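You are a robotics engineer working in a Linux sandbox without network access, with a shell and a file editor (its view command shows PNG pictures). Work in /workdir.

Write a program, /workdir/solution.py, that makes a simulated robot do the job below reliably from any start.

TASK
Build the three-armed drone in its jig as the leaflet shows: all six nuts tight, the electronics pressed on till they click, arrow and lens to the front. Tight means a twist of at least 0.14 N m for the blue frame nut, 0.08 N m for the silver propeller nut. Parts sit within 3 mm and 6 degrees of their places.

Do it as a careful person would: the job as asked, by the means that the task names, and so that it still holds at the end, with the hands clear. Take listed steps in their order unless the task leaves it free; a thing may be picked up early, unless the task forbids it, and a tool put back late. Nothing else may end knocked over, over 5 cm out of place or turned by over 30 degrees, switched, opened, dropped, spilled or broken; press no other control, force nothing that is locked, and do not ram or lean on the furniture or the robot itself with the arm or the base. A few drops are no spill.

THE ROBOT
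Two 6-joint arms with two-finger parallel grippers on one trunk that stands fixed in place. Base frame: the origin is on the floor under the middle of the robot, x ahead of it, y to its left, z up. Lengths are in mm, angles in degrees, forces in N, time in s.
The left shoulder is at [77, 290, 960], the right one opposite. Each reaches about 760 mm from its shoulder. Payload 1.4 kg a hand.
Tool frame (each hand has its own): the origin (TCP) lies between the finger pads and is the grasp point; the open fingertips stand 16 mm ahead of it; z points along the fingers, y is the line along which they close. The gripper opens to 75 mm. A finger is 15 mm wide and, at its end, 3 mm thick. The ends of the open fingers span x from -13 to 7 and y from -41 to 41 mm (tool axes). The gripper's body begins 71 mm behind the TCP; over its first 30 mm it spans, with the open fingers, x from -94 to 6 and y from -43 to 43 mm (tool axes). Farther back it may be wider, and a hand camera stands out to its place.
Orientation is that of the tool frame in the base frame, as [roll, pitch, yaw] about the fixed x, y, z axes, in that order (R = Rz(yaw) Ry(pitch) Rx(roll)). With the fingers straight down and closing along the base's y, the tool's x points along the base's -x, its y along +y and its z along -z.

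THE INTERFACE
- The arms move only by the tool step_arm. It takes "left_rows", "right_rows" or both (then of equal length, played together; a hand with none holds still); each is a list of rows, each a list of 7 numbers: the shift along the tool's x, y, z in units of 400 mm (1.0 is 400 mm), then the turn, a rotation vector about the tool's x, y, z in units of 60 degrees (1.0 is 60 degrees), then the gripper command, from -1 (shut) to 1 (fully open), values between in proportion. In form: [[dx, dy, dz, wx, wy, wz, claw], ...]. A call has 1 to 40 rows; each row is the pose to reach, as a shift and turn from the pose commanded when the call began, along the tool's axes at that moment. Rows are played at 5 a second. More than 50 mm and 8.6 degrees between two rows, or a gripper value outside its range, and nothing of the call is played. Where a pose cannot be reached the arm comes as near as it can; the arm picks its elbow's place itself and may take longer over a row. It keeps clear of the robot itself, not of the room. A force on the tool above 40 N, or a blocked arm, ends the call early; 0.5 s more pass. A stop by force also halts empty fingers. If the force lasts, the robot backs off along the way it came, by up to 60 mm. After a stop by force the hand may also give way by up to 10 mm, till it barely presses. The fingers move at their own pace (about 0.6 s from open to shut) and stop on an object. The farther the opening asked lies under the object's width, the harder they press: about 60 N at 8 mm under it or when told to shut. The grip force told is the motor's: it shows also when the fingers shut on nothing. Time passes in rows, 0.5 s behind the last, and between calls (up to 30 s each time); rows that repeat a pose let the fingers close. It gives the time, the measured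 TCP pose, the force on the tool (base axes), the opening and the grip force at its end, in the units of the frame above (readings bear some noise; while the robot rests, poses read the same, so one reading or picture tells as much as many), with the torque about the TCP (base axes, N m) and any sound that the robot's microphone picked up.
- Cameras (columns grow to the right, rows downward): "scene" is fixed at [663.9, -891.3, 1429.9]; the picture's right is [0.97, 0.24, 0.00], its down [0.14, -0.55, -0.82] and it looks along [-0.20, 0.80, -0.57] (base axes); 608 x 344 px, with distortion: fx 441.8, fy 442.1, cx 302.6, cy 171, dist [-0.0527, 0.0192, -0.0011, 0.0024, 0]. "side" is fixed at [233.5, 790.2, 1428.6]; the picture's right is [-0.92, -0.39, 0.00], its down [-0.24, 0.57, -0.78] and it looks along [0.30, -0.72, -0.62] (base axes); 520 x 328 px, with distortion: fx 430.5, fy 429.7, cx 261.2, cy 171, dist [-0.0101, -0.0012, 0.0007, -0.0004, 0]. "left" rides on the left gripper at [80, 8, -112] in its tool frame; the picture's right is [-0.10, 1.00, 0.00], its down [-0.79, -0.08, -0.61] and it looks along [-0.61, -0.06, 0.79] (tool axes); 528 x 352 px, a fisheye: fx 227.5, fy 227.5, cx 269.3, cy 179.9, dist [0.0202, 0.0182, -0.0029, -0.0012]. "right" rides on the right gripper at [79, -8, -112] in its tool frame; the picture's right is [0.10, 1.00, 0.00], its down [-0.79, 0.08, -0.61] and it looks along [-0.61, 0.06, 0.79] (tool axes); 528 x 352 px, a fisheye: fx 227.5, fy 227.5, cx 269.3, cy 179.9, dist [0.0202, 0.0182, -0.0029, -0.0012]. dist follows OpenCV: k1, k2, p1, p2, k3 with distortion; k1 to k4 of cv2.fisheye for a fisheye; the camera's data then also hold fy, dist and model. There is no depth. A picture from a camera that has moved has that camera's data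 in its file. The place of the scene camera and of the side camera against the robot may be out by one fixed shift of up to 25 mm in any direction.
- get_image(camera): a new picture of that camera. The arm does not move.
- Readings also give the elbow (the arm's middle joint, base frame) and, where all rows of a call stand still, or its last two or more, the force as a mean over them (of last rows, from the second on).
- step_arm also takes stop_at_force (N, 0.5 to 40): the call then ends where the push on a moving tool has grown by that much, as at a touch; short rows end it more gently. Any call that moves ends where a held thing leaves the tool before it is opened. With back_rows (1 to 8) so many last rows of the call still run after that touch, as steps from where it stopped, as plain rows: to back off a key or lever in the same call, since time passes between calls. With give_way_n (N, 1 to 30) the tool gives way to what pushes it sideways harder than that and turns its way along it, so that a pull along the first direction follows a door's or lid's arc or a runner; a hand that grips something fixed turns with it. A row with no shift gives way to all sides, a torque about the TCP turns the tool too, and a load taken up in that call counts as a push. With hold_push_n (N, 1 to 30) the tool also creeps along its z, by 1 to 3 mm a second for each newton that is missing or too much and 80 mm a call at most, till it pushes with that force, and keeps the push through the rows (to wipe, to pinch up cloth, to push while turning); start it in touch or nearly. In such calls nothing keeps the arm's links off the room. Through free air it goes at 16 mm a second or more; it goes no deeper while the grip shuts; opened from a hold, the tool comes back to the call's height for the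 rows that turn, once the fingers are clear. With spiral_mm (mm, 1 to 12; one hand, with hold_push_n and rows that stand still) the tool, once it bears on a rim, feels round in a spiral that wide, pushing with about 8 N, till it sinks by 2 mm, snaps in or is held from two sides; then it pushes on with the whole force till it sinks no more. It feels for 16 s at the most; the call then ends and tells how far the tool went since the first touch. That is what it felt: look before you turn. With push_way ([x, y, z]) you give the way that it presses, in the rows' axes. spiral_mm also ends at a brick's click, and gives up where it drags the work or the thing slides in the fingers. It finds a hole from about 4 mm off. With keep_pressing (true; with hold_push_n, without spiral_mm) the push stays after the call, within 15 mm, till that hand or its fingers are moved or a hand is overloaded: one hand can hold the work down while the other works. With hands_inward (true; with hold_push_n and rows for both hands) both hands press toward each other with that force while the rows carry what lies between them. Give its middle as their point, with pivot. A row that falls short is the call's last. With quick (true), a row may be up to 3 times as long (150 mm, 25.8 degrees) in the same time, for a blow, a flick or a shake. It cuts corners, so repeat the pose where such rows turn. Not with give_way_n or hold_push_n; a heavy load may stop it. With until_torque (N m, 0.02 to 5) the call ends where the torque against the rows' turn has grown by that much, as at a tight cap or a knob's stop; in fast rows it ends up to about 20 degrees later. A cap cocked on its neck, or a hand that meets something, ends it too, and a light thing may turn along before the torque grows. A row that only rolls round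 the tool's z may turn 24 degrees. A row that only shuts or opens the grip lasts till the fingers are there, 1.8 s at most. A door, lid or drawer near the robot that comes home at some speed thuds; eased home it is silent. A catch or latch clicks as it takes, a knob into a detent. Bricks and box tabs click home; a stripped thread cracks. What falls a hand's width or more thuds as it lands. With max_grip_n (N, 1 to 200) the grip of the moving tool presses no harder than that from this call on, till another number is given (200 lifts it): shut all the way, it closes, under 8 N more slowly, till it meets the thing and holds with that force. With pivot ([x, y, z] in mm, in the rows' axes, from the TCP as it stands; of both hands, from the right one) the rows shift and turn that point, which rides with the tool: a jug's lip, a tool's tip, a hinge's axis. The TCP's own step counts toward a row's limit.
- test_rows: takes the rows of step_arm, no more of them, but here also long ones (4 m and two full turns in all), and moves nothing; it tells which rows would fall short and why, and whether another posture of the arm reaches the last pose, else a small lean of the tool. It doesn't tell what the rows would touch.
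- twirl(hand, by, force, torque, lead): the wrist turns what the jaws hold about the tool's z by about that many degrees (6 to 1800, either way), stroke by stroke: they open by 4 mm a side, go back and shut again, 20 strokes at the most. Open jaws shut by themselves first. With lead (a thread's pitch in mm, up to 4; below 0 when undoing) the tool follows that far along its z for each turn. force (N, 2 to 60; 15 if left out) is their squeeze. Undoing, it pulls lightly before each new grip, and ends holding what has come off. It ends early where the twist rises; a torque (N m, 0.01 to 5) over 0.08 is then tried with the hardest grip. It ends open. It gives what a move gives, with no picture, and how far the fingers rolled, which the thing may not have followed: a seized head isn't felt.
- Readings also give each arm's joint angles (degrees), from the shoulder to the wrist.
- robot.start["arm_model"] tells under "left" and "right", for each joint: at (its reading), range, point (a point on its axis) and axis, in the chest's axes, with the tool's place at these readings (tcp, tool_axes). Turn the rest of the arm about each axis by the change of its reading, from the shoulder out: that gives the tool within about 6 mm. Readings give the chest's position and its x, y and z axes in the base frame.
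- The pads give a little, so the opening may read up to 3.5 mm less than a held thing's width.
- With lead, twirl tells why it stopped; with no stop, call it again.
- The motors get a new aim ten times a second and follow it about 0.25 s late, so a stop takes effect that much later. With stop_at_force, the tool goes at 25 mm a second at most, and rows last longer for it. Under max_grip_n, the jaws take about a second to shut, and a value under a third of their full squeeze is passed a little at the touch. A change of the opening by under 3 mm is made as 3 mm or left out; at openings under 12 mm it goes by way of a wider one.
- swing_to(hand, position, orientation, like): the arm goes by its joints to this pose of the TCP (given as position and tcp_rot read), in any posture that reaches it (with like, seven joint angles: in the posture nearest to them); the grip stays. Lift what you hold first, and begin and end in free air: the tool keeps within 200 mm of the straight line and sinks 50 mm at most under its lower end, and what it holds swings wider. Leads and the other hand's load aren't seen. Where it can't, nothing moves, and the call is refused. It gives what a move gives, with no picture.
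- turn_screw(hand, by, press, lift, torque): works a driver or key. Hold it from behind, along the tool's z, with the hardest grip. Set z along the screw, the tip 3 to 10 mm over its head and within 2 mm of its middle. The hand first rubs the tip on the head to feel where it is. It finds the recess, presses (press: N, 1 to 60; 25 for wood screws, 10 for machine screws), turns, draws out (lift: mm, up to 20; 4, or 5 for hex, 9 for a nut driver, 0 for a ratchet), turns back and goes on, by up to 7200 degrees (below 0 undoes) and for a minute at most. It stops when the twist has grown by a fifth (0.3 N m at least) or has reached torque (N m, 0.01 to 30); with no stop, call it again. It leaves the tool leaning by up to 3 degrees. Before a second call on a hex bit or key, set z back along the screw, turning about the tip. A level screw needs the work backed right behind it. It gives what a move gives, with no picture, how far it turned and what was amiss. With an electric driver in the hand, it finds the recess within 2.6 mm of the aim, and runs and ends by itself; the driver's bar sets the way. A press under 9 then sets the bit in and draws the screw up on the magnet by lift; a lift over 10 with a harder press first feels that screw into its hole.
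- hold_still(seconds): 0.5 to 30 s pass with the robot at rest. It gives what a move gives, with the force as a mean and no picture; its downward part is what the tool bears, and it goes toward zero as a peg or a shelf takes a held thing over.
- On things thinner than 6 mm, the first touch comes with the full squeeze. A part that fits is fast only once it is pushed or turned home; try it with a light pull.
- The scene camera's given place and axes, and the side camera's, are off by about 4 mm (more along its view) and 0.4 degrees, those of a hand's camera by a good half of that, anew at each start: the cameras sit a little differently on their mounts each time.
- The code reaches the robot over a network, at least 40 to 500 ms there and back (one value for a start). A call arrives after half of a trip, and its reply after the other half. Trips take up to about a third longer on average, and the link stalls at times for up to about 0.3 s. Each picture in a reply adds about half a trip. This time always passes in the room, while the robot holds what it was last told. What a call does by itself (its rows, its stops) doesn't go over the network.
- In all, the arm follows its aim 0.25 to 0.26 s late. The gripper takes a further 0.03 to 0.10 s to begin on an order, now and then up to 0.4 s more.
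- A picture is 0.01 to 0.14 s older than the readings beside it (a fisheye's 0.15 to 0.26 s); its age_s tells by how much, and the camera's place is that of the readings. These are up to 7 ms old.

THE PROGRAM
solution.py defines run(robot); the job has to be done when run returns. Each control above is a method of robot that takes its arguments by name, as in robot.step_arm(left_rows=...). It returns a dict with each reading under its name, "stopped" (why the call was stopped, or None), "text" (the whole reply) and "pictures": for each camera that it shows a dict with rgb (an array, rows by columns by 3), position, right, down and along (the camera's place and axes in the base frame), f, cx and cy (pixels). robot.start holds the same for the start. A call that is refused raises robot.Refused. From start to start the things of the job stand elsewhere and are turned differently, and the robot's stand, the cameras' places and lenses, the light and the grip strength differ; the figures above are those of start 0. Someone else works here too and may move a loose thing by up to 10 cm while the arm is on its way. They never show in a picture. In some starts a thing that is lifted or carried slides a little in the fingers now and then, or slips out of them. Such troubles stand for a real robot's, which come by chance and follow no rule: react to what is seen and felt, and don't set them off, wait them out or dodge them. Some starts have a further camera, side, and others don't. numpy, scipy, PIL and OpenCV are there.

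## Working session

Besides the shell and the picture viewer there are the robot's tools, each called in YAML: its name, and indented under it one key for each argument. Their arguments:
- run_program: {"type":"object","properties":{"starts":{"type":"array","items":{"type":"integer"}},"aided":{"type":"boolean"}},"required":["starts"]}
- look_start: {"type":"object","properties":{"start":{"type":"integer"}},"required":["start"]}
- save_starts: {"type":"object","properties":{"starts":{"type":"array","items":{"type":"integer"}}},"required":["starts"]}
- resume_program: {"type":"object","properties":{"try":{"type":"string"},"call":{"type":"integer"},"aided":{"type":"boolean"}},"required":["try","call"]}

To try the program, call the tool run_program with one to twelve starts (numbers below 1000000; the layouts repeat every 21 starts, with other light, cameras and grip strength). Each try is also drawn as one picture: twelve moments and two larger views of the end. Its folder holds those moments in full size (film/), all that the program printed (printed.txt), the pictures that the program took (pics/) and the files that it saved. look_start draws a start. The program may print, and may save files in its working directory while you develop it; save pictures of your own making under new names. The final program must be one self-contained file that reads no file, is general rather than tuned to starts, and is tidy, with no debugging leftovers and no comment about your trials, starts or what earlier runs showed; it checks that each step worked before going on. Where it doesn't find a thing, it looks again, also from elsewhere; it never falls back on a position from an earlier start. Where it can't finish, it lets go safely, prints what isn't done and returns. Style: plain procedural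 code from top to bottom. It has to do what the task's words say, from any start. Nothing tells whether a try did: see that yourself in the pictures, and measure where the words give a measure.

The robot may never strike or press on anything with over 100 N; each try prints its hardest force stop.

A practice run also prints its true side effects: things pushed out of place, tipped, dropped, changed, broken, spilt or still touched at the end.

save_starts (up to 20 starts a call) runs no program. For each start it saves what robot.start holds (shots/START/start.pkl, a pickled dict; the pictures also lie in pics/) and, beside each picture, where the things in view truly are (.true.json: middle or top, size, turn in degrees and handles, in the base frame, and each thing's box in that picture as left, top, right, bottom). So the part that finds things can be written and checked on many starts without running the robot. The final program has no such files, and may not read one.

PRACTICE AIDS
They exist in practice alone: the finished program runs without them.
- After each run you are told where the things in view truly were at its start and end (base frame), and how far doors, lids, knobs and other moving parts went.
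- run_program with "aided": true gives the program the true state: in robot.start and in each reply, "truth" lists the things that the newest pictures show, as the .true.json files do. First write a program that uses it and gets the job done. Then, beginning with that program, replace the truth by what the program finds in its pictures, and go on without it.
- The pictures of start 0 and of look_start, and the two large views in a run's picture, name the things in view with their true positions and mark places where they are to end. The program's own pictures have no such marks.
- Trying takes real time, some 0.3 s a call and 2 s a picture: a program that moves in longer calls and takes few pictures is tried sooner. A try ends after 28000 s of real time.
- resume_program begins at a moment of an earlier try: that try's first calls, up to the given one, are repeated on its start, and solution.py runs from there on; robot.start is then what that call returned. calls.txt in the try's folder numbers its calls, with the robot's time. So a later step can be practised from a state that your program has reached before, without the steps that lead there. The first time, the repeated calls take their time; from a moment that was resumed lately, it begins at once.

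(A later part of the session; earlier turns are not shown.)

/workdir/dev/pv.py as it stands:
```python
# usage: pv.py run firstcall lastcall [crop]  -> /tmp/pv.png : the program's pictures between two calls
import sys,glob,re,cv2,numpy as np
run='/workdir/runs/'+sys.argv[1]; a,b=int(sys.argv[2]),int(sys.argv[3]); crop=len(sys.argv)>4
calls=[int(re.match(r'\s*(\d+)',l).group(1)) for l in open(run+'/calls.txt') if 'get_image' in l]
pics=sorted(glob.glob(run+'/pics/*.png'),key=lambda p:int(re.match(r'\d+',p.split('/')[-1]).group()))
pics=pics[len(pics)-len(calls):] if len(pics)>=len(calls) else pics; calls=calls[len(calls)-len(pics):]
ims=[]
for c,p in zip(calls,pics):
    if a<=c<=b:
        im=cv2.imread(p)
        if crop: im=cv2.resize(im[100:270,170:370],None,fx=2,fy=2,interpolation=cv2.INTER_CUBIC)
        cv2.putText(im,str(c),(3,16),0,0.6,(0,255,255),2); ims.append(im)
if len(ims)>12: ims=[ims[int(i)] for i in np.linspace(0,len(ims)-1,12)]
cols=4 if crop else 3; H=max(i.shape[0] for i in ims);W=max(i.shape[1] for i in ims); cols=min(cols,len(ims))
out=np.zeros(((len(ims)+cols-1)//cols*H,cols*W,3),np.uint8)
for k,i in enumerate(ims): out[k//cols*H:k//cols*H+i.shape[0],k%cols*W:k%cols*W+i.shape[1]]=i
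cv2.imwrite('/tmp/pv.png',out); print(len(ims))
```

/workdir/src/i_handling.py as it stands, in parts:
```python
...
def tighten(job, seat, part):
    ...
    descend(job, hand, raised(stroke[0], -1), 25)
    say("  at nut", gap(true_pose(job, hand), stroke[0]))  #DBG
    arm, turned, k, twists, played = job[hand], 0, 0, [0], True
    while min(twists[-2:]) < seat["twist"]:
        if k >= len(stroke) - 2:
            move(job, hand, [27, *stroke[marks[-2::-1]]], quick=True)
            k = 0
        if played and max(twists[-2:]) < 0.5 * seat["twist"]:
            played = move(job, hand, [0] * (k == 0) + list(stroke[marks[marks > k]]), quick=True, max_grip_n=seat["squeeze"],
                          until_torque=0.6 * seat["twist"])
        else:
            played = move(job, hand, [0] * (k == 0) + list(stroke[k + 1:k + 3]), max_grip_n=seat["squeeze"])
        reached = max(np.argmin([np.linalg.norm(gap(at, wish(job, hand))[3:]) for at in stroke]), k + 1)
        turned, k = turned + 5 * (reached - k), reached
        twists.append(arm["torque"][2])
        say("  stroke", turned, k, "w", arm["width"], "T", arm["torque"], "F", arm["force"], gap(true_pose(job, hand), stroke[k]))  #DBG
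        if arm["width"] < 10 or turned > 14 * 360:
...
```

```bash
cd /workdir; sed -i 's/\[0\] \* (k == 0)/[0] * int(k == 0)/' src/i_handling.py; for s in 0 1 4 9; do echo "=== $s"; grep -E "^(PLAN|  misfit|CHECK|SETBACK|  stroke|stroke|OUTL|  at nut)" runs/027_start$s/log.txt | sed -E 's/ +/ /g; s/\[ /[/g' | cut -c1-150 | head -70; done
```

```text
=== 0
PLAN arm right -0.18 False (1, 180, 0, 7.5)
PLAN arm left 3.77 True (1, 180, 0, 7.5)
 misfit 72 [-1.76 -2.24 -28.89 -0.57 0.33 -0.41] F [0.1 0.1 0. ] lag [1.55 1.72 3.44] at [1.97 46.11 58.7 ]
 misfit 75 [0.02 -0.01 -27.32 -0.16 -0.11 0.14] F [-0.4 -0.3 -0.7] lag [1.49 1.44 2.39] at [0.11 43.96 57.12]
 misfit 78 [0.35 0.13 -19.53 0.11 -0.32 0.05] F [0. -0.4 -1.1] lag [1.52 1.45 3.57] at [-0.19 43.54 49.44]
 misfit 81 [0.39 0.48 -1.53 -0.01 0.21 -0.01] F [-0.1 0.3 2.2] lag [1.03 0.88 8.03] at [-0.22 43.09 31.47]
CHECK arm 0.76 [0.8 -0.11 -0.81 -0.23 -0.22 -0.06]
PLAN arm right 2.4 True (1, 180, 0, 7.5)
 misfit 100 [1.61 -4.57 -27.87 -0.83 -0.56 0.1 ] F [0.5 -0.1 -0.2] lag [-0.7 2.2 1.97] at [-1.94 -39.58 57.72]
 misfit 103 [0.99 -0.05 -25.98 0.11 -0.38 -0.19] F [1. 0.6 0.7] lag [-1.38 1.87 0.53] at [-1.41 -44.05 55.91]
 misfit 106 [0.23 0.67 -25.23 -0.09 -0.01 -0.08] F [1.6 0.8 -0.9] lag [-1.41 1.42 -1.83] at [-0.65 -44.71 55.16]
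 misfit 109 [-0.1 -0.67 -21.08 0.17 0.04 0.05] F [-0.7 -1.2 0.3] lag [-0.92 2.45 1.45] at [-0.31 -43.34 50.96]
 misfit 112 [-0.38 0.26 -0.96 0.13 0.27 0.16] F [-0.3 -0.3 1.8] lag [-0.8 2.14 3.98] at [0.49 -44.14 30.94]
CHECK arm 0.73 [-0.37 0.1 -0.82 0.06 -0.92 0.14]
PLAN arm right -4.64 False (1, 180, 0, 7.5)
PLAN arm left 0.8 True (1, 0, 40, 7.5)
 misfit 149 [0.42 -2.56 -29.58 0.2 0.33 0.35] F [0.1 -0.4 -0.4] lag [-0.1 2.34 3.12] at [63.75 2.94 59.19]
 misfit 152 [-0.12 1.3 -28.65 0.24 -0.08 -0.02] F [-0.7 0.3 -0.8] lag [0.31 1.2 3.85] at [64.22 -0.81 58.24]
 misfit 155 [0.11 -0.34 -17.21 -0.22 -0.06 -0.21] F [-1.4 0.6 0.2] lag [0.45 1.97 1.2 ] at [63.98 0.86 46.65]
 misfit 158 [-0.65 0.36 -2.09 0.23 0.36 -0.31] F [-1.3 -0.1 2.6] lag [1.25 1.35 8.95] at [64.85 0.04 31.51]
CHECK arm 0.74 [-0.5 0.4 -0.93 0.93 0.81 -0.12]
PLAN plate left -1.64 True (0, 0, 52, 5.5)
 misfit 183 [1.04 -1.8 -15.15 -0.6 -0.67 0.2 ] F [0.7 0.5 0.7] lag [-0.86 1.27 -0.2 ] at [-0.92 1.74 54.96]
 misfit 186 [0.57 -0.74 -18.14 -0.29 -0.57 0.14] F [-0.1 -0.3 -0.4] lag [-1.39 2.29 -0.49] at [-0.5 0.73 57.94]
 misfit 189 [-0.14 -0.36 -9.7 0.15 -0.06 -0.02] F [0. 0.1 -0.4] lag [-0.87 2.3 -0.91] at [0.23 0.28 49.45]
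 misfit 192 [-0.79 0.15 -0.45 0.15 0.26 -0.11] F [-2.9 2. 2.9] lag [-0.28 2.15 3.01] at [1. -0.21 40.15]
CHECK plate 0.75 [-0.49 0.02 -1.74 0.04 9.78 -0.23]
PLAN frame nut left 3.37 True (0, 0, 10, 5.5)
 misfit 213 [-0.79 -2.48 -11.78 0.03 0.32 -0. ] F [-0.5 0.7 0.2] lag [1.16 1.37 3.53] at [1.17 46.4 60.06]
 misfit 216 [-0.35 1.27 -11.63 -0.13 0.17 -0. ] F [-0.3 -0.4 0.3] lag [2.1 0.44 4.39] at [0.8 42.74 59.91]
 misfit 219 [0.89 -1.46 -5.47 -0.4 -0.52 0. ] F [0.2 0.5 3.4] lag [1.37 2.26 7.76] at [-0.48 45.43 53.76]
 misfit 222 [-0.58 0.48 -2.63 0.05 -0.44 0. ] F [-0.8 -0.3 -0.3] lag [1.43 0.81 5.21] at [0.9 43.42 50.97]
 misfit 225 [0.05 0.11 0.66 -0.08 0.15 -0. ] F [0.4 0.5 2. ] lag [1.45 1.27 6.73] at [0.63 43.77 47.76]
CHECK frame nut 0.78 [-0.01 -0.31 0.97 -0.52 1.04 -0. ]
stroke left 30 10.0
 at nut [1.57 -0.79 2.82 -0.51 -0.06 -0.15]
 stroke 25 5 w 15.8 T [-0.03 -0.04 0. ] F [-2.2 1. 0.5] [0.34 -0.31 2.25 -0.21 -0.1 0.28]
 stroke 50 5 w 16.8 T [0.11 -0.01 0.04] F [2.2 -1.2 -0.5] [-0.36 1.4 1.16 -0.03 0.27 0.39]
 stroke 75 5 w 15.8 T [0.01 -0.04 -0.02] F [1.7 -1.7 1. ] [-1.35 0. 0.44 -0.12 0.29 0.18]
 stroke 100 5 w 16.8 T [-0.02 -0.08 0.04] F [2. -0.9 0.2] [-1.16 -0.9 -0.48 -0.24 0.22 0.16]
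 stroke 125 5 w 15.8 T [-0.01 -0.04 0.02] F [-2.2 1.2 0.4] [-3.04 0.82 -1.64 0.14 0.61 0.61]
 stroke 150 5 w 16.8 T [0.04 -0.08 0.05] F [1.5 -1. 0.1] [-1.76 0.31 -1.39 -0.16 0.59 0.46]
 stroke 175 5 w 16.2 T [0.03 -0.03 0.02] F [-0.5 -1.6 -1.4] [-1.65 0.51 -1.56 -0.08 0.49 0.18]
 stroke 200 5 w 16.8 T [-0.02 -0.04 0.07] F [2. -1.8 -0.1] [-1.56 -0.29 -1.3 -0.27 0.53 0.25]
 stroke 225 5 w 16.5 T [0.08 -0.09 0.03] F [-2.5 0. 0.4] [-0.88 2.02 -2.37 -0.09 0.47 0.68]
 stroke 250 5 w 16.5 T [0.05 -0.05 0.02] F [-3. 1.8 0.1] [-2.05 1.51 0.95 0.03 0.55 0.59]
 stroke 275 5 w 16.8 T [0.07 -0.09 0.04] F [-3.8 0. -0.8] [-1.07 1.21 -0.72 -0.24 0.7 0.85]
 stroke 300 5 w 15.8 T [0.08 -0.07 0.02] F [-2.4 0.6 -0.2] [-0.75 1. -0.85 0.15 0.62 0.61]
 stroke 325 5 w 16.8 T [-0.02 -0.1 0.03] F [2. -1.7 0. ] [-2.14 -0.2 -0.47 -0.06 0.58 0.08]
 stroke 350 5 w 15.8 T [0.03 0. 0.07] F [1.7 -2.3 0.1] [-2.54 -0.29 -1.87 -0.06 0.57 0.28]
 stroke 375 5 w 16.8 T [-0.01 0.02 0.03] F [0.1 -0.6 1. ] [-2.63 0.11 -1.75 0.19 0.81 0.41]
 stroke 400 5 w 16.2 T [-0.07 0.01 0.02] F [2.1 -1.8 0.1] [-3.13 0.02 -1.95 0.05 0.65 0.29]
 stroke 425 5 w 16.8 T [0.03 0. 0.03] F [-0.8 -0.2 0.6] [-2.83 0.82 -1.83 0.26 0.69 0.52]
 stroke 450 5 w 15.8 T [0. 0.01 0.01] F [-2.9 0.2 -0.3] [-1.07 2.02 -2.05 0.01 0.45 0.59]
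 stroke 475 5 w 16.8 T [0.04 -0.07 0.03] F [-2.7 0.6 0. ] [-1.94 -0.19 -0.91 0.18 0.31 0.42]
 stroke 500 5 w 16.2 T [-0.01 0. 0.04] F [-1.7 0.2 -0.6] [-2.93 0.31 -1.34 0.17 0.72 0.31]
 stroke 525 5 w 16.8 T [-0.02 0.05 0.02] F [2.8 -0.3 -1.3] [-1.64 -0.6 -0.62 0.18 0.3 0.62]
 stroke 550 5 w 16.2 T [-0.01 0.01 0.03] F [-2.1 -0.2 0.1] [-3.03 0.31 -1.37 0.09 0.83 0.59]
 stroke 575 5 w 16.8 T [0.06 -0.04 0.03] F [-3.3 0.7 0.8] [-3.03 0.61 -1.93 0.29 0.79 0.42]
 stroke 600 5 w 15.8 T [0. -0.04 0. ] F [-0.3 -0.3 0.1] [-2.43 0.71 -1.81 0.37 0.68 0.34]
 stroke 625 5 w 16.8 T [-0.02 -0.05 0.05] F [1.6 -0.3 1.3] [-1.83 -0.29 -1.9 0.3 0.39 0.24]
 stroke 650 5 w 15.8 T [0.04 0.02 0.03] F [1.2 -2. -0.7] [-2.53 1.51 -0.23 0.29 0.8 0.42]
 stroke 675 5 w 16.8 T [-0.01 -0.06 0.05] F [-2.9 1.1 0.3] [-0.86 0.61 -1.61 0.16 0.21 0.52]
 stroke 700 5 w 16.2 T [0.04 -0.08 0.05] F [-3.4 0.5 -0.3] [-2.53 1.11 -0.13 0.27 0.69 0.52]
 stroke 725 5 w 16.8 T [0.03 0.02 0.02] F [-1.2 -0.1 -1. ] [-3.82 0.32 -1.7 0.34 0.57 0.44]
 stroke 750 5 w 15.8 T [-0.01 -0.05 0.02] F [-3.3 1.7 -0.2] [-1.25 1.21 -0.94 0.13 0.53 0.51]
 stroke 775 5 w 16.8 T [-0.01 0. 0. ] F [-2. 0. 0.2] [-2.51 0.51 -0.77 0.53 0.53 0.37]
 stroke 800 5 w 16.2 T [-0.02 -0.02 0.01] F [1.1 -1. -0.3] [-1.94 0.21 -0.62 0.2 0.4 0.62]
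 stroke 825 5 w 16.8 T [0.04 -0.06 0.08] F [-0.8 0.3 0.1] [-1.36 1.72 -1.15 0.03 0.55 0.59]
 stroke 850 5 w 16.5 T [0.05 0. 0.05] F [1.3 -0.6 0. ] [-2.71 -0.6 0.28 0.36 0.67 0.44]
=== 1
PLAN arm right -4.9 True (1, 0, 40, 5.5)
 misfit 59 [2.73 1.35 -25.86 0.8 -0.9 -0.33] F [0. -0.4 -1.3] lag [-1.09 -0.33 0.45] at [-2.96 42.52 55.76]
 misfit 62 [-0.82 -1.82 -29.54 -0.15 0.49 -0.42] F [1.6 0.4 -0.4] lag [-0.99 1.18 2.33] at [0.48 45.68 59.49]
 misfit 65 [1.92 0.22 -25.4 0.1 -0.04 0.22] F [-0.8 0.3 -0.2] lag [-2.65 0.14 -0.94] at [-2.17 43.65 55.27]
 misfit 68 [-0.3 -0.31 -19.29 0.36 0.37 -0.03] F [-0.7 -0.2 -0.3] lag [-1.56 0.41 0.6 ] at [-0.07 44.02 49.19]
 misfit 71 [-0.84 0.35 -2.77 0.67 0.59 0.03] F [-1.5 -0.2 0.8] lag [-0.92 0.34 6.32] at [1.03 43.26 32.67]
 misfit 75 [-0.89 0.12 -2.44 0.89 0.5 0.28] F [-0.6 -0.2 1.8] lag [-1.13 0.74 6.43] at [1.11 43.4 32.38]
CHECK arm 0.67 [-1.03 -0.26 -0.92 -0.34 0.99 0.21]
PLAN arm right 2.48 True (1, 180, 0, 7.5)
 misfit 94 [2.24 -2.93 -28.23 -0.65 -0.18 -0.34] F [0.7 -0.2 -0.2] lag [-0.53 1.6 2.64] at [-2. -41.54 58.18]
 misfit 97 [0.55 -0.77 -27.45 -0.28 -0.54 0.15] F [-0.4 -0.5 -0.4] lag [-0.76 2.06 1.65] at [-0.29 -43.69 57.26]
 misfit 100 [0.38 -0.17 -18.41 0.39 -0.34 -0.05] F [-0.4 0.4 -0.6] lag [-1.19 2.52 1.46] at [-0.14 -44.18 48.28]
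 misfit 103 [-0.09 -0.39 -1.39 0.01 0.11 -0.09] F [0.3 -0.7 3.3] lag [-0.72 2.24 6.84] at [0.41 -43.98 31.25]
CHECK arm 0.72 [-0.1 -0.37 -0.91 0.1 -1.15 0.03]
PLAN arm left 0.08 True (1, 0, 46, 7.5)
 misfit 124 [-0.48 -1.09 -28.89 -0.28 0.48 0.38] F [-0.1 -0.5 0. ] lag [0.17 0.98 2.47] at [64.84 0.88 58.5 ]
 misfit 127 [-0.17 -0.1 -18.08 0.1 -0.46 -0.08] F [0.3 -1.9 -0.4] lag [0.16 1.41 1.82] at [64.17 -0.02 47.63]
 misfit 130 [-1.41 0.57 -2.43 0.25 0.34 -0.14] F [-2.4 0.6 2. ] lag [0.65 0.59 7.92] at [65.07 -0.63 31.82]
CHECK arm 0.71 [-0.26 0.42 -0.94 0.6 0.7 -0.12]
PLAN plate left 2.32 True (1, 0, 10, 7.5)
 misfit 149 [-0.15 -2.26 -18.04 -0.11 -0.83 -0.08] F [-0.1 0. -0.1] lag [0.31 1.64 2.45] at [0.2 2.14 57.73]
 misfit 152 [0.7 -0.67 -17.72 -0.33 -0.36 -0.1 ] F [0.2 -0.2 -0.8] lag [-0.3 1.89 1.23] at [-0.67 0.61 57.39]
 misfit 155 [-0.12 0.18 -11.88 -0.08 0.41 -0.04] F [-0.4 0.5 0. ] lag [-0.62 1.44 3.43] at [0.07 -0.43 51.55]
 misfit 158 [-0.33 0.54 -0.28 -0.06 0.28 -0. ] F [-0.6 0.4 2.3] lag [-0.18 1.57 5.3 ] at [0.39 -0.74 40.01]
CHECK plate 0.75 [-0.28 0.36 -0.8 -0.59 5.22 -0.17]
PLAN frame nut left 3.4 True (0, 0, 10, 5.5)
 misfit 179 [0.11 -2.36 -10.29 0.34 0.62 -0. ] F [0.5 1.1 0.3] lag [-0.18 1.92 2.1 ] at [0.36 46.15 58.6 ]
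 misfit 182 [-1.36 1.72 -14.1 0.29 1.15 -0. ] F [0.1 -0.6 0.1] lag [1.11 0.38 5.44] at [1.89 41.99 62.4 ]
 misfit 185 [0.55 -0.03 -10.26 0.32 1.11 -0.01] F [-0.4 -0.5 0.7] lag [0.41 1.19 4.13] at [-0.02 43.8 58.56]
 misfit 188 [-1.84 0.51 -1.53 0.43 0.7 -0. ] F [0.3 -0.4 0.6] lag [1.96 0.56 4.66] at [2.27 43.11 49.89]
 misfit 191 [-1.89 0.94 2.72 0.66 2.02 -0. ] F [0. -0.2 2.2] lag [2.35 0.33 5.44] at [2.63 42.67 45.68]
CHECK frame nut 0.82 [-0.43 -0. 1.16 -0.3 2.89 -0.01]
stroke left 105 5.0
 at nut [-2.02 -1.34 2.24 -0.5 0.07 -0.38]
 stroke 100 20 w 16.6 T [-0.07 0.12 0. ] F [1.9 -3.2 0.3] [-0.51 0.91 2.49 -0.05 0.19 0.25]
 stroke 200 20 w 17.0 T [-0.09 -0.13 -0.01] F [-2. 1.3 0.4] [-1.54 2.5 -2.73 0.33 0.68 0.43]
 stroke 300 20 w 16.6 T [0.03 -0.08 0.04] F [2.4 -2.1 0. ] [-1.04 4.17 -2.51 0.42 0.74 0.73]
 stroke 400 20 w 15.9 T [0.04 0. 0.04] F [-2.5 0.8 0.1] [-1.17 3.49 -3.94 0.23 0.49 0.74]
 stroke 500 20 w 15.9 T [-0.07 -0.05 -0.01] F [-0.8 1.2 0.3] [-1.84 2.12 -3.33 0.39 0.6 0.34]
 stroke 600 20 w 16.3 T [0.02 0.07 0.01] F [2.1 -1. 0.1] [-2.46 2.71 -3.33 0.23 0.49 0.64]
 stroke 700 20 w 16.3 T [0. 0.05 0.02] F [1.6 -1.4 0. ] [-2.43 2.41 -3.21 0.42 0.74 0.43]
 stroke 800 20 w 15.9 T [0.1 0.07 0.02] F [2.8 -2. 0.5] [-1.73 4.56 -2.79 0.58 0.85 0.73]
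 stroke 900 20 w 16.3 T [0.02 0.13 0.05] F [0.5 -1.1 0.2] [-2.23 2.5 -1.53 0.45 0.52 0.54]
 stroke 1000 20 w 16.3 T [-0.09 -0.01 0.03] F [1.6 0.5 1.2] [-2.04 2.2 -3.53 0.33 0.54 0.94]
 stroke 1100 20 w 16.3 T [-0.14 0.03 0.01] F [-0.7 -0.1 1.5] [-2.55 2.92 -3.44 0.51 0.44 0.55]
 stroke 1200 20 w 16.3 T [-0.04 0.06 0.05] F [-1.9 0.7 -0.1] [-2.64 2.91 -3.51 0.62 0.63 0.54]
 stroke 1300 20 w 15.9 T [-0.04 0.15 0.05] F [2.5 -1.8 -0.5] [-2.55 2.52 -2.64 0.28 0.41 0.35]
 stroke 1400 20 w 16.3 T [-0.04 -0.05 -0.01] F [-3. 0.5 -0.9] [-2.35 2.71 -4.11 0.34 0.68 0.53]
 stroke 1500 20 w 16.3 T [-0.03 0.08 0.05] F [-1.6 0.7 0.8] [-2.55 3.01 -3.42 0.39 0.6 0.34]
 stroke 1600 20 w 15.9 T [-0.14 0.07 0.02] F [2. -1.2 2.3] [-2.54 3. -2.72 0.39 0.6 0.44]
 stroke 1700 20 w 16.3 T [-0.05 0.06 0.04] F [1.3 -0.7 -0.2] [-2.15 2.52 -1.86 0.26 0.27 0.55]
 stroke 1800 20 w 16.3 T [-0.05 0.03 0.03] F [2.3 -0.9 -0.3] [-2.43 2.61 -1.84 0.51 0.44 0.65]
 stroke 1900 20 w 16.3 T [-0.04 0.07 0.06] F [1.4 -0.6 -0.2] [-2.36 2.42 -2.95 0.21 0.35 0.65]
 stroke 2000 20 w 16.3 T [0.01 0.1 0.03] F [4.5 -2.4 -0.5] [-1.65 2.42 -2.16 0.34 0.33 0.35]
 stroke 2100 20 w 16.3 T [-0.1 0.02 0.01] F [0.9 0. 1.5] [-2.46 3.2 -3.13 0.23 0.49 0.74]
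 stroke 2200 20 w 16.3 T [-0.05 0.06 0.03] F [2.1 -1.4 1. ] [-2.14 2.51 -1.06 0.26 0.27 0.55]
 stroke 2300 20 w 16.3 T [-0.06 0.13 0.04] F [2.8 -2.3 0.2] [-2.24 2.91 -2.14 0.51 0.44 0.45]
 stroke 2385 17 w 16.3 T [-0.09 0.02 -0.02] F [0.5 -0.2 0.4] [-3.22 2.18 -3. 0.22 0.58 0.91]
=== 4
PLAN arm right 1.2 True (1, 0, 20, 5.5)
 misfit 60 [0.74 0.21 -28.55 0.92 0.07 -0.7 ] F [0.4 1.2 0.2] lag [-0.71 0.93 2.54] at [-0.84 43.48 58.63]
 misfit 63 [0.43 0.23 -18.64 0.16 -0.18 0.13] F [-3.5 -0.8 -0.5] lag [-2.6 1.04 1.48] at [-1.06 43.53 48.56]
 misfit 66 [-0.5 -0.65 -2.49 -0.17 -0.18 0.2 ] F [-0.5 -0.2 2.6] lag [-0.6 1.11 8.03] at [0.25 44.43 32.32]
CHECK arm 0.75 [-0.54 -0.79 -0.86 -0.73 -0.48 0.4 ]
PLAN arm right 4.4 True (1, 180, 0, 7.5)
 misfit 85 [1.86 -1.09 -27.49 -0.07 -0.42 -0.32] F [-0.3 1.2 -0.8] lag [-0.97 0.74 1.03] at [-1.84 -43.02 57.35]
 misfit 88 [-0.34 -1.09 -30.4 -0.1 -0.26 -0.15] F [1. 0.5 -0.3] lag [-0.33 1.58 2.93] at [0.37 -42.96 60.17]
 misfit 91 [0.68 -1.25 -27.72 -0.17 -0.03 -0.2 ] F [0.3 -0.2 0. ] lag [-1.19 2.22 1.79] at [-0.72 -42.7 57.5 ]
 misfit 94 [-0.04 -0.25 -19.14 0.2 0.17 -0.09] F [0.3 0.8 -0.4] lag [-0.99 2.11 2.27] at [-0.06 -43.67 48.94]
 misfit 97 [-0.58 0.25 -1.21 -0.03 0.3 0.04] F [-0.4 0.9 3.3] lag [-0.55 1.79 6.78] at [0.65 -44.18 31.09]
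CHECK arm 0.82 [-0.38 0.44 -0.76 0.32 -0.47 -0.01]
PLAN arm right -5.45 True (1, 0, 28, 5.5)
 misfit 116 [1.07 -0.81 -28.88 -1.31 0.64 -0.04] F [-0.4 0.1 0.2] lag [-2.07 0.13 2.55] at [63.07 1. 58.62]
 misfit 119 [-0.7 -0.03 -17.57 0.02 -0.39 0.45] F [3.4 1.6 0. ] lag [-1.7 1.6 0.93] at [64.8 0.63 47.15]
 misfit 122 [-0.86 -0.44 -3.16 -0.11 -0.49 0.27] F [-0.6 0.4 3.1] lag [-0.91 1.78 8.76] at [64.9 0.76 33. ]
 misfit 126 [-0.8 -0.52 -2.81 -0.41 -0.21 0.07] F [-1.4 -0.5 2.6] lag [0.07 1.37 8.52] at [65.02 0.72 32.61]
 misfit 130 [-0.87 -0.48 -2.4 -0.58 -0.03 0.02] F [-0.8 -0.1 3.5] lag [0.67 1.66 8.65] at [65.15 0.62 32.21]
CHECK arm 0.73 [-0.87 -0.26 -0.78 -0.08 0.74 0.15]
PLAN plate left 3.43 True (0, 0, 20, 7.5)
 misfit 149 [0.5 -3.6 -15.64 -0.6 -1.05 0.27] F [0.3 0.8 -0.9] lag [0.13 2.32 1.44] at [-0.07 3.47 55.41]
 misfit 152 [1.82 0.08 -14.82 -0.13 -0.08 -0.02] F [0.7 -0.7 -0.2] lag [-1.6 1.85 -2.2 ] at [-1.29 -0.31 54.58]
 misfit 155 [0.02 1.73 -22.35 -0.22 0. 0.25] F [-0.6 0. -0.4] lag [-0.93 0.71 1.58] at [0.58 -1.78 62.09]
 misfit 158 [-0.14 0.28 -10.88 0.11 0.17 0.24] F [-1.1 0.7 -0.5] lag [-1. 1.45 1.06] at [0.57 -0.39 50.6 ]
 misfit 161 [-0.45 0.43 -0.32 0.13 0.41 0.2 ] F [0.4 -0.6 2.5] lag [-0.8 1.22 3.86] at [0.9 -0.71 40.04]
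CHECK plate 0.75 [0. 0.17 -1.61 -0.02 5.58 0.02]
PLAN frame nut right 2.7 True (0, 0, 10, 5.5)
 misfit 180 [-0.09 -1.06 -10.62 0.08 0.16 0. ] F [3. 1.9 -0.7] lag [-0.68 0.66 2.71] at [0.49 44.83 59.19]
 misfit 183 [-0.54 0.18 -3.39 -0.31 0.02 0. ] F [0.6 0.9 2.2] lag [-0.45 1.2 5.4 ] at [0.93 43.63 51.95]
 misfit 186 [-2.19 -0.7 -2.45 -0.66 0.72 0. ] F [-0.4 1.2 0.6] lag [-0.01 2.95 8.76] at [2.53 44.59 51.01]
CHECK frame nut 0.82 [0.39 -0.07 0.16 -0.36 3.1 0. ]
stroke right 50 5.0
 at nut [-1.07 -0.49 0.04 -0.31 -0.35 -0.15]
 stroke 45 9 w 16.0 T [-0.03 0.15 0.03] F [5.2 2.6 0.7] [-1.12 1.55 0.92 -0.07 -0.19 0.5 ]
 stroke 90 9 w 15.8 T [0.02 -0.02 0.02] F [1.2 0.3 3.3] [-0.12 1.34 2.24 -0.15 -0.37 0.59]
 stroke 135 9 w 15.8 T [0.04 0.03 0.05] F [2.9 1.5 1.7] [0.38 -0.4 1.14 -0.24 -0.33 0.28]
 stroke 180 9 w 16.0 T [0.04 0. 0.05] F [1.7 0.1 1.5] [-0.02 0.31 1.43 -0.12 -0.28 0.49]
 stroke 225 9 w 16.0 T [-0.04 0.15 0.04] F [2.7 1.9 1.4] [0.58 0.71 1.98 -0.01 -0.54 0.4 ]
 stroke 270 9 w 16.0 T [0.05 0.01 0.05] F [-1.3 -2.1 0.1] [-1.63 1.76 -1.74 -0.39 0.06 0.57]
 stroke 315 9 w 15.8 T [-0.06 0.02 0.04] F [1.4 0.8 0.1] [0.28 0.5 1.36 0.16 -0.4 0.42]
 stroke 360 9 w 16.0 T [0.07 -0.04 0.03] F [-2.4 -1.2 0. ] [-0.81 0.84 2.72 -0.3 -0.2 0.58]
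 stroke 405 9 w 16.0 T [-0.02 0.16 0.02] F [3.7 1.6 -0.3] [0.07 0.3 0.12 -0.06 -0.19 0.2 ]
 stroke 450 9 w 15.8 T [-0.03 -0.04 0. ] F [0.9 0.7 1.6] [0.69 0.5 2.7 0.16 -0.62 0.62]
 stroke 495 9 w 16.0 T [0.07 -0.06 0.05] F [3.1 1.6 0.7] [-2.13 1.97 -1.74 -0.48 0.1 0.66]
 stroke 540 9 w 16.0 T [-0.08 0.05 0.07] F [2.7 1.3 0.4] [-0.24 0.6 -0.53 0.06 0.09 0.21]
 stroke 585 9 w 15.8 T [-0.08 0.05 0. ] F [3.3 0.1 2.7] [0.48 0.92 2.7 -0.05 -0.63 0.5 ]
 stroke 630 9 w 15.8 T [0. -0.09 0.05] F [4.2 2.1 1.5] [1.78 0.09 2.14 -0.2 -0.46 0.49]
 stroke 675 9 w 15.8 T [0.02 -0.05 0.04] F [-2.6 -2. 0.2] [1.47 -0.73 1.55 -0.06 -0.41 0.1 ]
 stroke 720 9 w 15.8 T [0.05 -0.07 0.03] F [-3. -1.8 0. ] [0.18 0.53 1.64 -0.37 -0.38 0.37]
 stroke 765 9 w 16.0 T [0.02 0.08 0.04] F [4. 1.3 0.4] [-0.84 1.53 -1.91 -0.11 -0.06 0.19]
 stroke 810 9 w 15.8 T [0.1 -0.11 0.07] F [-2.8 -3.5 -0.5] [-0.22 1.14 1.59 -0.39 -0.16 0.57]
 stroke 855 9 w 16.0 T [-0.01 -0.04 0.03] F [4.1 1. 0.1] [-0.94 0.51 -1.95 -0.13 0.16 0.29]
 stroke 900 9 w 15.8 T [-0.03 -0.04 0.02] F [1.4 0. 2.1] [0.78 0.82 2.44 -0.28 -0.42 0.48]
 stroke 945 9 w 15.8 T [-0.01 -0.05 0.01] F [1.9 -0.8 1. ] [-0.03 1.73 1.69 -0.16 -0.15 0.39]
 stroke 990 9 w 15.8 T [0. -0.06 0.05] F [1.6 0.1 1.4] [0.59 0.93 3.04 -0.29 -0.42 0.68]
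 stroke 1035 9 w 15.8 T [0. -0.07 0.02] F [2.9 2.3 2.1] [1.47 -0.32 1.64 -0.15 -0.37 0.19]
 stroke 1080 9 w 15.8 T [0.06 -0.12 0.05] F [-2.6 -2.4 0.1] [1.17 0. 1.81 -0.33 -0.29 0.27]
 stroke 1125 9 w 16.0 T [0.03 -0.01 0. ] F [-2.8 -2.7 0. ] [-0.44 0.51 -0.78 -0.31 0.24 0.28]
 stroke 1170 9 w 15.8 T [0.1 -0.07 0.05] F [1. -0.5 -0.4] [0.77 0.41 1.72 -0.33 -0.29 0.37]
 stroke 1215 9 w 15.8 T [-0.04 0.01 0.03] F [3.2 0.2 1.5] [0.67 1.43 1.32 -0.24 -0.33 0.38]
 stroke 1260 9 w 15.8 T [0.07 -0.07 0.03] F [-1.1 -1.3 -0.1] [0.88 0.63 2.55 -0.41 -0.47 0.27]
 stroke 1305 9 w 15.8 T [0.03 -0.11 0.02] F [-1.5 -2.4 -0.7] [-0.02 1.04 2.02 -0.33 -0.29 0.37]
 stroke 1350 9 w 15.8 T [-0.04 0.09 0.01] F [3. 0.4 2.8] [1.18 0.82 3.97 -0.22 -0.55 0.18]
 stroke 1395 9 w 16.0 T [0.11 -0.04 0.02] F [0.5 0.8 -0.4] [-0.84 1.15 -3.02 -0.56 -0.08 0.45]
 stroke 1440 9 w 15.8 T [0.09 0.01 0.05] F [-1.4 -1.6 -0.6] [0.27 0.31 0.19 -0.25 -0.11 0.38]
 stroke 1485 9 w 15.8 T [0.04 0.03 0.01] F [-0.6 -0.1 0. ] [1.37 0.8 2.48 -0.3 -0.2 0.48]
 stroke 1530 9 w 15.8 T [0.01 0.04 0.03] F [0. -1. 0.7] [0.37 1.23 1.42 -0.33 -0.29 0.27]
 stroke 1575 9 w 16.0 T [0.09 0.08 0. ] F [2.2 -0.4 0.9] [-0.44 1.84 -1.87 -0.48 0.1 0.46]
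 stroke 1620 9 w 15.8 T [0.01 -0.1 0.07] F [2.5 1.1 1.2] [0.17 0.92 -0.59 -0.2 -0.24 0.49]
 stroke 1665 9 w 16.0 T [0.02 -0.12 -0.01] F [-2.8 -2.8 -0.1] [-0.33 0.62 -1.14 -0.31 0.02 0.48]
=== 9
PLAN arm right 1.88 True (1, 0, 31, 7.5)
 misfit 60 [3.3 1.98 -24.87 0.88 -1.09 -0.86] F [-0.6 -0.1 0. ] lag [-1.53 0.23 0.92] at [-3.35 42.05 54.81]
 misfit 63 [0.13 -1.37 -28.41 0.27 -0.59 0.37] F [0.4 -0.5 -0.3] lag [-1.49 0.79 1.51] at [-0.05 45.32 58.34]
 misfit 66 [-0.05 -1. -20.43 -0.57 -0.37 0.33] F [-0.7 -0.5 -0.1] lag [-1.68 0.58 2.86] at [-0.09 44.62 50.4 ]
 misfit 69 [-0.33 -0.52 -2.36 -0.11 -0.28 -0.15] F [1.7 1.4 1.5] lag [-1.4 1.29 6.93] at [0.84 44.22 32.39]
CHECK arm 0.68 [-0.16 0.04 -0.78 -0.57 -1.44 -0.12]
PLAN arm right 3.7 True (1, 180, 0, 7.5)
 misfit 88 [-0. -1.68 -28.74 0.11 -0.9 -0.17] F [-0.1 0.5 0.5] lag [-0.42 0.93 2.31] at [0.13 -42.62 58.49]
 misfit 91 [0.93 -0.99 -27.05 -0.04 -0.18 -0.16] F [0.1 -0.6 -0.8] lag [-1.12 1.9 1.52] at [-0.85 -43.34 56.8 ]
 misfit 94 [-1.6 0.4 -25.13 0.2 0.34 0.09] F [2.6 1.2 4.1] lag [0.18 1.78 7.75] at [1.71 -44.81 54.82]
 misfit 97 [0.03 -0.02 -20.33 0.14 0.02 0.17] F [-0.1 -0.3 0.4] lag [0.24 1.53 2.97] at [0.22 -44.33 50.03]
 misfit 100 [0.22 0.3 -1.25 0.18 0.38 0.07] F [-0.5 -0.2 2.1] lag [0.13 1.49 6.57] at [0.01 -44.62 31.04]
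CHECK arm 0.76 [0.06 0.07 -0.89 0.24 -0.63 0.1 ]
PLAN arm left -0.28 True (1, 0, 49, 7.5)
 misfit 119 [0.95 -3.56 -27.83 -0.58 -0.34 0.07] F [0.6 -0.1 -0.5] lag [-0.1 2.42 3.46] at [63.63 3.29 57.7 ]
 misfit 122 [-0.54 0.7 -28.44 -0.13 0.03 0.45] F [-1.2 2.6 0.7] lag [1.02 2.83 2.92] at [65.13 -0.88 58.15]
 misfit 125 [-0.04 -0.48 -18.11 0.08 0.04 0.23] F [0. 1.3 0.9] lag [0.35 2.42 2.54] at [64.52 0.41 47.86]
 misfit 128 [-1.83 0.37 -1.8 0.31 0.9 -0.01] F [-1.8 1.4 1.7] lag [1.35 1.88 8.5 ] at [66.14 -0.72 31.24]
CHECK arm 0.73 [-0.42 0.61 -0.94 1.52 0.61 0.18]
PLAN plate left 4.67 True (0, 0, 10, 7.5)
 misfit 147 [-0.46 -2.93 -18.67 -0.52 -0.33 -0.25] F [0.3 0.4 0.4] lag [0.72 0.6 2.86] at [1.03 3.03 58.36]
 misfit 150 [1.12 -1.35 -14.57 -0.3 -0.04 -0.07] F [-1.1 0.6 -0.8] lag [-0.5 1.99 -1.08] at [-0.51 1.58 54.3 ]
 misfit 153 [0.23 0.25 -19.02 0.09 -0.12 0.24] F [-0.1 0.2 -0.7] lag [-0.07 1.26 0.19] at [0.34 -0.14 58.73]
 misfit 156 [-0.45 0.17 -11.73 0.03 0.26 -0.08] F [1. 0.4 0.1] lag [0.01 1.55 1.63] at [1. -0. 51.37]
 misfit 159 [-0.29 0.27 -0.57 0.11 0.33 -0.07] F [-0.5 -0.2 1.6] lag [-0.42 1.27 4.01] at [0.84 -0.1 40.19]
CHECK plate 0.8 [-0.07 0.13 -1.52 -0.35 5.98 -0.28]
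PLAN frame nut left 2.05 True (0, 0, 20, 5.5)
 misfit 180 [-1.39 -2.18 -9.16 -0.33 0.4 -0. ] F [-0.4 -0.2 0.7] lag [0.9 2.74 0.27] at [2.14 46.02 57.43]
 misfit 183 [-0.06 -0.17 -10.01 -0.2 0.13 -0. ] F [0.4 0.1 0.6] lag [1.03 2.53 -0.08] at [0.78 43.83 58.35]
 misfit 186 [0.03 1.34 -3.42 -0.04 0.32 -0. ] F [1. 0.1 0.9] lag [1.31 2.22 1.45] at [0.69 42.34 51.76]
 misfit 189 [-0.17 1.4 -3.4 -0.12 0.38 -0. ] F [0.6 0.5 4.5] lag [1.36 1.77 6.25] at [0.89 42.21 51.71]
 misfit 192 [1.4 -1.32 -3.48 -0.3 -0.15 0. ] F [0.7 -0.7 4. ] lag [0.06 2.59 2.02] at [-0.68 44.85 51.86]
 misfit 195 [1. -1.01 -3.33 -0.17 0.16 -0. ] F [0.4 0.9 5.8] lag [0.33 2.49 6.67] at [-0.28 44.58 51.66]
 misfit 198 [-0.29 0.22 -3.38 -0.2 0.03 0. ] F [1. -0.1 3.5] lag [0.74 1.86 2.19] at [0.96 43.3 51.73]
 misfit 201 [-0.44 0.32 -3.38 -0.22 0.2 -0. ] F [0.6 -0.7 5.9] lag [1.63 2.26 7.1 ] at [1.18 43.2 51.71]
 misfit 204 [-0.27 -0.22 -3.45 -0.35 0.11 -0. ] F [0.2 -0.3 2.9] lag [1.07 1.8 2.34] at [0.95 43.71 51.84]
 misfit 207 [-0.45 -0.17 -3.28 -0.37 0.3 0. ] F [-0.6 1.2 5.2] lag [1.14 1.66 6.94] at [1.14 43.63 51.7 ]
 misfit 210 [-0.32 -1.02 -3.23 -0.32 0.03 -0. ] F [-0.8 0.9 3.1] lag [0.98 2.72 2.24] at [0.92 44.46 51.67]
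 misfit 213 [-0.48 -0.89 -3.21 -0.39 0.14 0. ] F [-0.3 1.3 5.8] lag [1.25 2.54 7.04] at [1.12 44.33 51.66]
 misfit 216 [0. -0.75 -3.29 -0.52 0.01 0. ] F [-0.5 0.5 2. ] lag [0.95 3. 2.4 ] at [0.64 44.18 51.72]
 misfit 219 [-0.23 -0.62 -3.13 -0.55 0.19 0. ] F [-0.1 1.5 4.7] lag [1.42 2.84 6.87] at [0.86 44.07 51.57]
 misfit 222 [0.64 0.67 -3.17 -0.47 0.15 0. ] F [-0.1 -0.8 3.6] lag [0.8 2.33 2.27] at [0.04 42.92 51.58]
 misfit 225 [0.5 0.81 -3.22 -0.46 0.23 0. ] F [0.5 0.2 4.5] lag [0.96 2.24 6.85] at [0.2 42.72 51.62]
 misfit 228 [0.21 0.96 -3.21 -0.41 -0.04 0. ] F [0.2 0.7 3.1] lag [0.96 1.94 2.47] at [0.51 42.54 51.63]
 misfit 231 [0.06 1.09 -3.14 -0.37 0.19 0. ] F [0.4 -0.1 4.9] lag [1.12 1.84 6.99] at [0.63 42.41 51.54]
 misfit 234 [0.79 -0.77 -3.23 -0.57 -0.07 0. ] F [-0.4 -1. 4. ] lag [0.22 2.34 2.35] at [-0.09 44.28 51.67]
 misfit 237 [0.58 -0.64 -3.13 -0.54 0.23 0. ] F [0.6 0.1 5.7] lag [0.31 2.04 7.01] at [0.12 44.1 51.55]
 misfit 240 [0.46 -0.44 -3.25 -0.53 0.06 0. ] F [-0.6 0. 3.1] lag [0.33 2.71 2.55] at [0.27 43.89 51.67]
 misfit 243 [0.14 -0.21 -3.11 -0.55 0.15 0. ] F [0.8 -0.5 5.4] lag [0.47 2.35 6.67] at [0.58 43.67 51.52]
SETBACK the frame nut does not go onto its seat 243
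PLAN frame nut left 2.2 True (0, 0, 20, 5.5)
 misfit 274 [-2.19 -2.46 -7.6 -0.41 -0.76 -0. ] F [0.5 1. 0.2] lag [0.83 2.56 -0.25] at [3.17 45.94 55.96]
 misfit 277 [0.46 0.84 -7.6 -0.29 -0.58 -0. ] F [1. -0.2 0.1] lag [0.26 1.63 -2.79] at [0.38 42.63 56.02]
 misfit 280 [-0.23 -0.07 -10.42 -0.22 -0.38 -0. ] F [0.4 0.1 1. ] lag [0.07 1.96 -2.19] at [1.11 43.59 58.81]
 misfit 283 [-1.01 -0.14 -4.27 -0.1 -0.21 -0. ] F [1.8 -1. 2.1] lag [0.83 1.77 1.01] at [1.79 43.56 52.74]
 misfit 286 [-0.46 1.08 -4.21 -0.09 -0.05 -0. ] F [0.1 -0.5 1.8] lag [0.9 1.18 0.44] at [1.27 42.42 52.59]
 misfit 289 [-0.71 -0.43 -4.09 -0.1 -0.49 -0. ] F [0.3 1.3 1.9] lag [1.68 2.13 0.4 ] at [1.56 43.95 52.48]
 misfit 292 [0.65 0.42 -4.12 -0.01 -0.1 -0. ] F [0. 0.2 1.5] lag [0.94 1.64 0.56] at [0.21 43.13 52.52]
 misfit 295 [-0.06 0.32 -4.16 0.05 -0.05 0. ] F [-0.4 0.6 0.9] lag [1.15 1.72 0.99] at [0.9 43.23 52.51]
 misfit 298 [-0.68 -0.01 -4.02 0.14 -0.15 0. ] F [0.6 -0.3 1.9] lag [1.45 1.52 0.91] at [1.5 43.49 52.46]
 misfit 301 [0.67 0.64 -3.97 0.1 -0.14 0. ] F [-0.2 -0.1 2.1] lag [0.77 1.12 0.46] at [0.16 42.84 52.42]
 misfit 304 [-0.44 -0.66 -3.93 0.16 -0.2 0. ] F [0.1 0.2 2.1] lag [1.27 1.62 0.92] at [1.31 44.12 52.34]
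 misfit 307 [0.31 -0.5 -3.93 0.21 -0.33 0. ] F [-0.1 -0.1 1.5] lag [0.74 2.32 0.53] at [0.53 43.92 52.37]
 misfit 310 [0.07 -0.43 -3.86 0.18 -0.3 0. ] F [1. 0. 1.2] lag [0.67 2.39 0.56] at [0.76 43.89 52.3 ]
SETBACK the frame nut does not go onto its seat 310
PLAN frame nut left 2.2 True (0, 0, 20, 5.5)
 misfit 340 [-1.93 -2.75 -8.31 -0.06 0.4 -0. ] F [1.9 -0.7 0.7] lag [0.38 1.64 -0.59] at [2.91 46.13 56.69]
 misfit 343 [0.37 0.8 -10.94 0.05 0.02 -0. ] F [0.2 -0.4 -0.3] lag [0.47 1.6 -0.03] at [0.55 42.66 59.29]
 misfit 346 [-0.96 -0.49 -4.11 -0.1 -0.21 -0. ] F [-0.9 0.6 2.9] lag [1.07 1.86 2.16] at [1.81 43.94 52.48]
 misfit 349 [0.39 -0.92 -4. -0.19 -0.58 -0. ] F [0.1 0.5 4.3] lag [0.4 2.56 2.43] at [0.49 44.35 52.4 ]
```

```bash
cd /workdir; python dev/pv.py 027_start9 197 201; sed -n '/misfit 192/,/misfit 201/p' runs/027_start9/log.txt | sed -E 's/ +/ /g; s/\[ /[/g' | cut -c1-260 | tail -9
```

```text
4
 held [0.01 -0.03 0.03 -0.05 0.21 0. ] 0.66
 sight [0.77 0.73] [1407. 1072.] [-0.07 -0.08 0.04 0.03 -0.15 0.06] [0.8 0.41 -0.03 0.16 -0.15 0.1 ] [0.66 0.11] [60. 22.] [-0. -0.03 0. 0.02 0.03 0. ]
 drone [0.4 -0.51 0.09 -0.06 0.02 -0.33]
 misfit 198 [-0.29 0.22 -3.38 -0.2 0.03 0. ] F [1. -0.1 3.5] lag [0.74 1.86 2.19] at [0.96 43.3 51.73]
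HEARD 199 347.4 ['stops so far: 1']
 held [-0.03 -0.02 -0. -0.05 -0.13 0.01] 0.67
 sight [0.76 0.73] [1415. 1073.] [-0.74 -0.53 0.1 0.06 -0.04 -0.03] [0.6 0.33 -0.08 0.15 -0.11 0.07] [0.67 0.12] [60. 23.] [-0.03 -0. 0.03 0.01 -0.01 0. ]
 drone [0.45 -0.52 0.09 -0.07 0.05 -0.34]
 misfit 201 [-0.44 0.32 -3.38 -0.22 0.2 -0. ] F [0.6 -0.7 5.9] lag [1.63 2.26 7.1 ] at [1.18 43.2 51.71]
```

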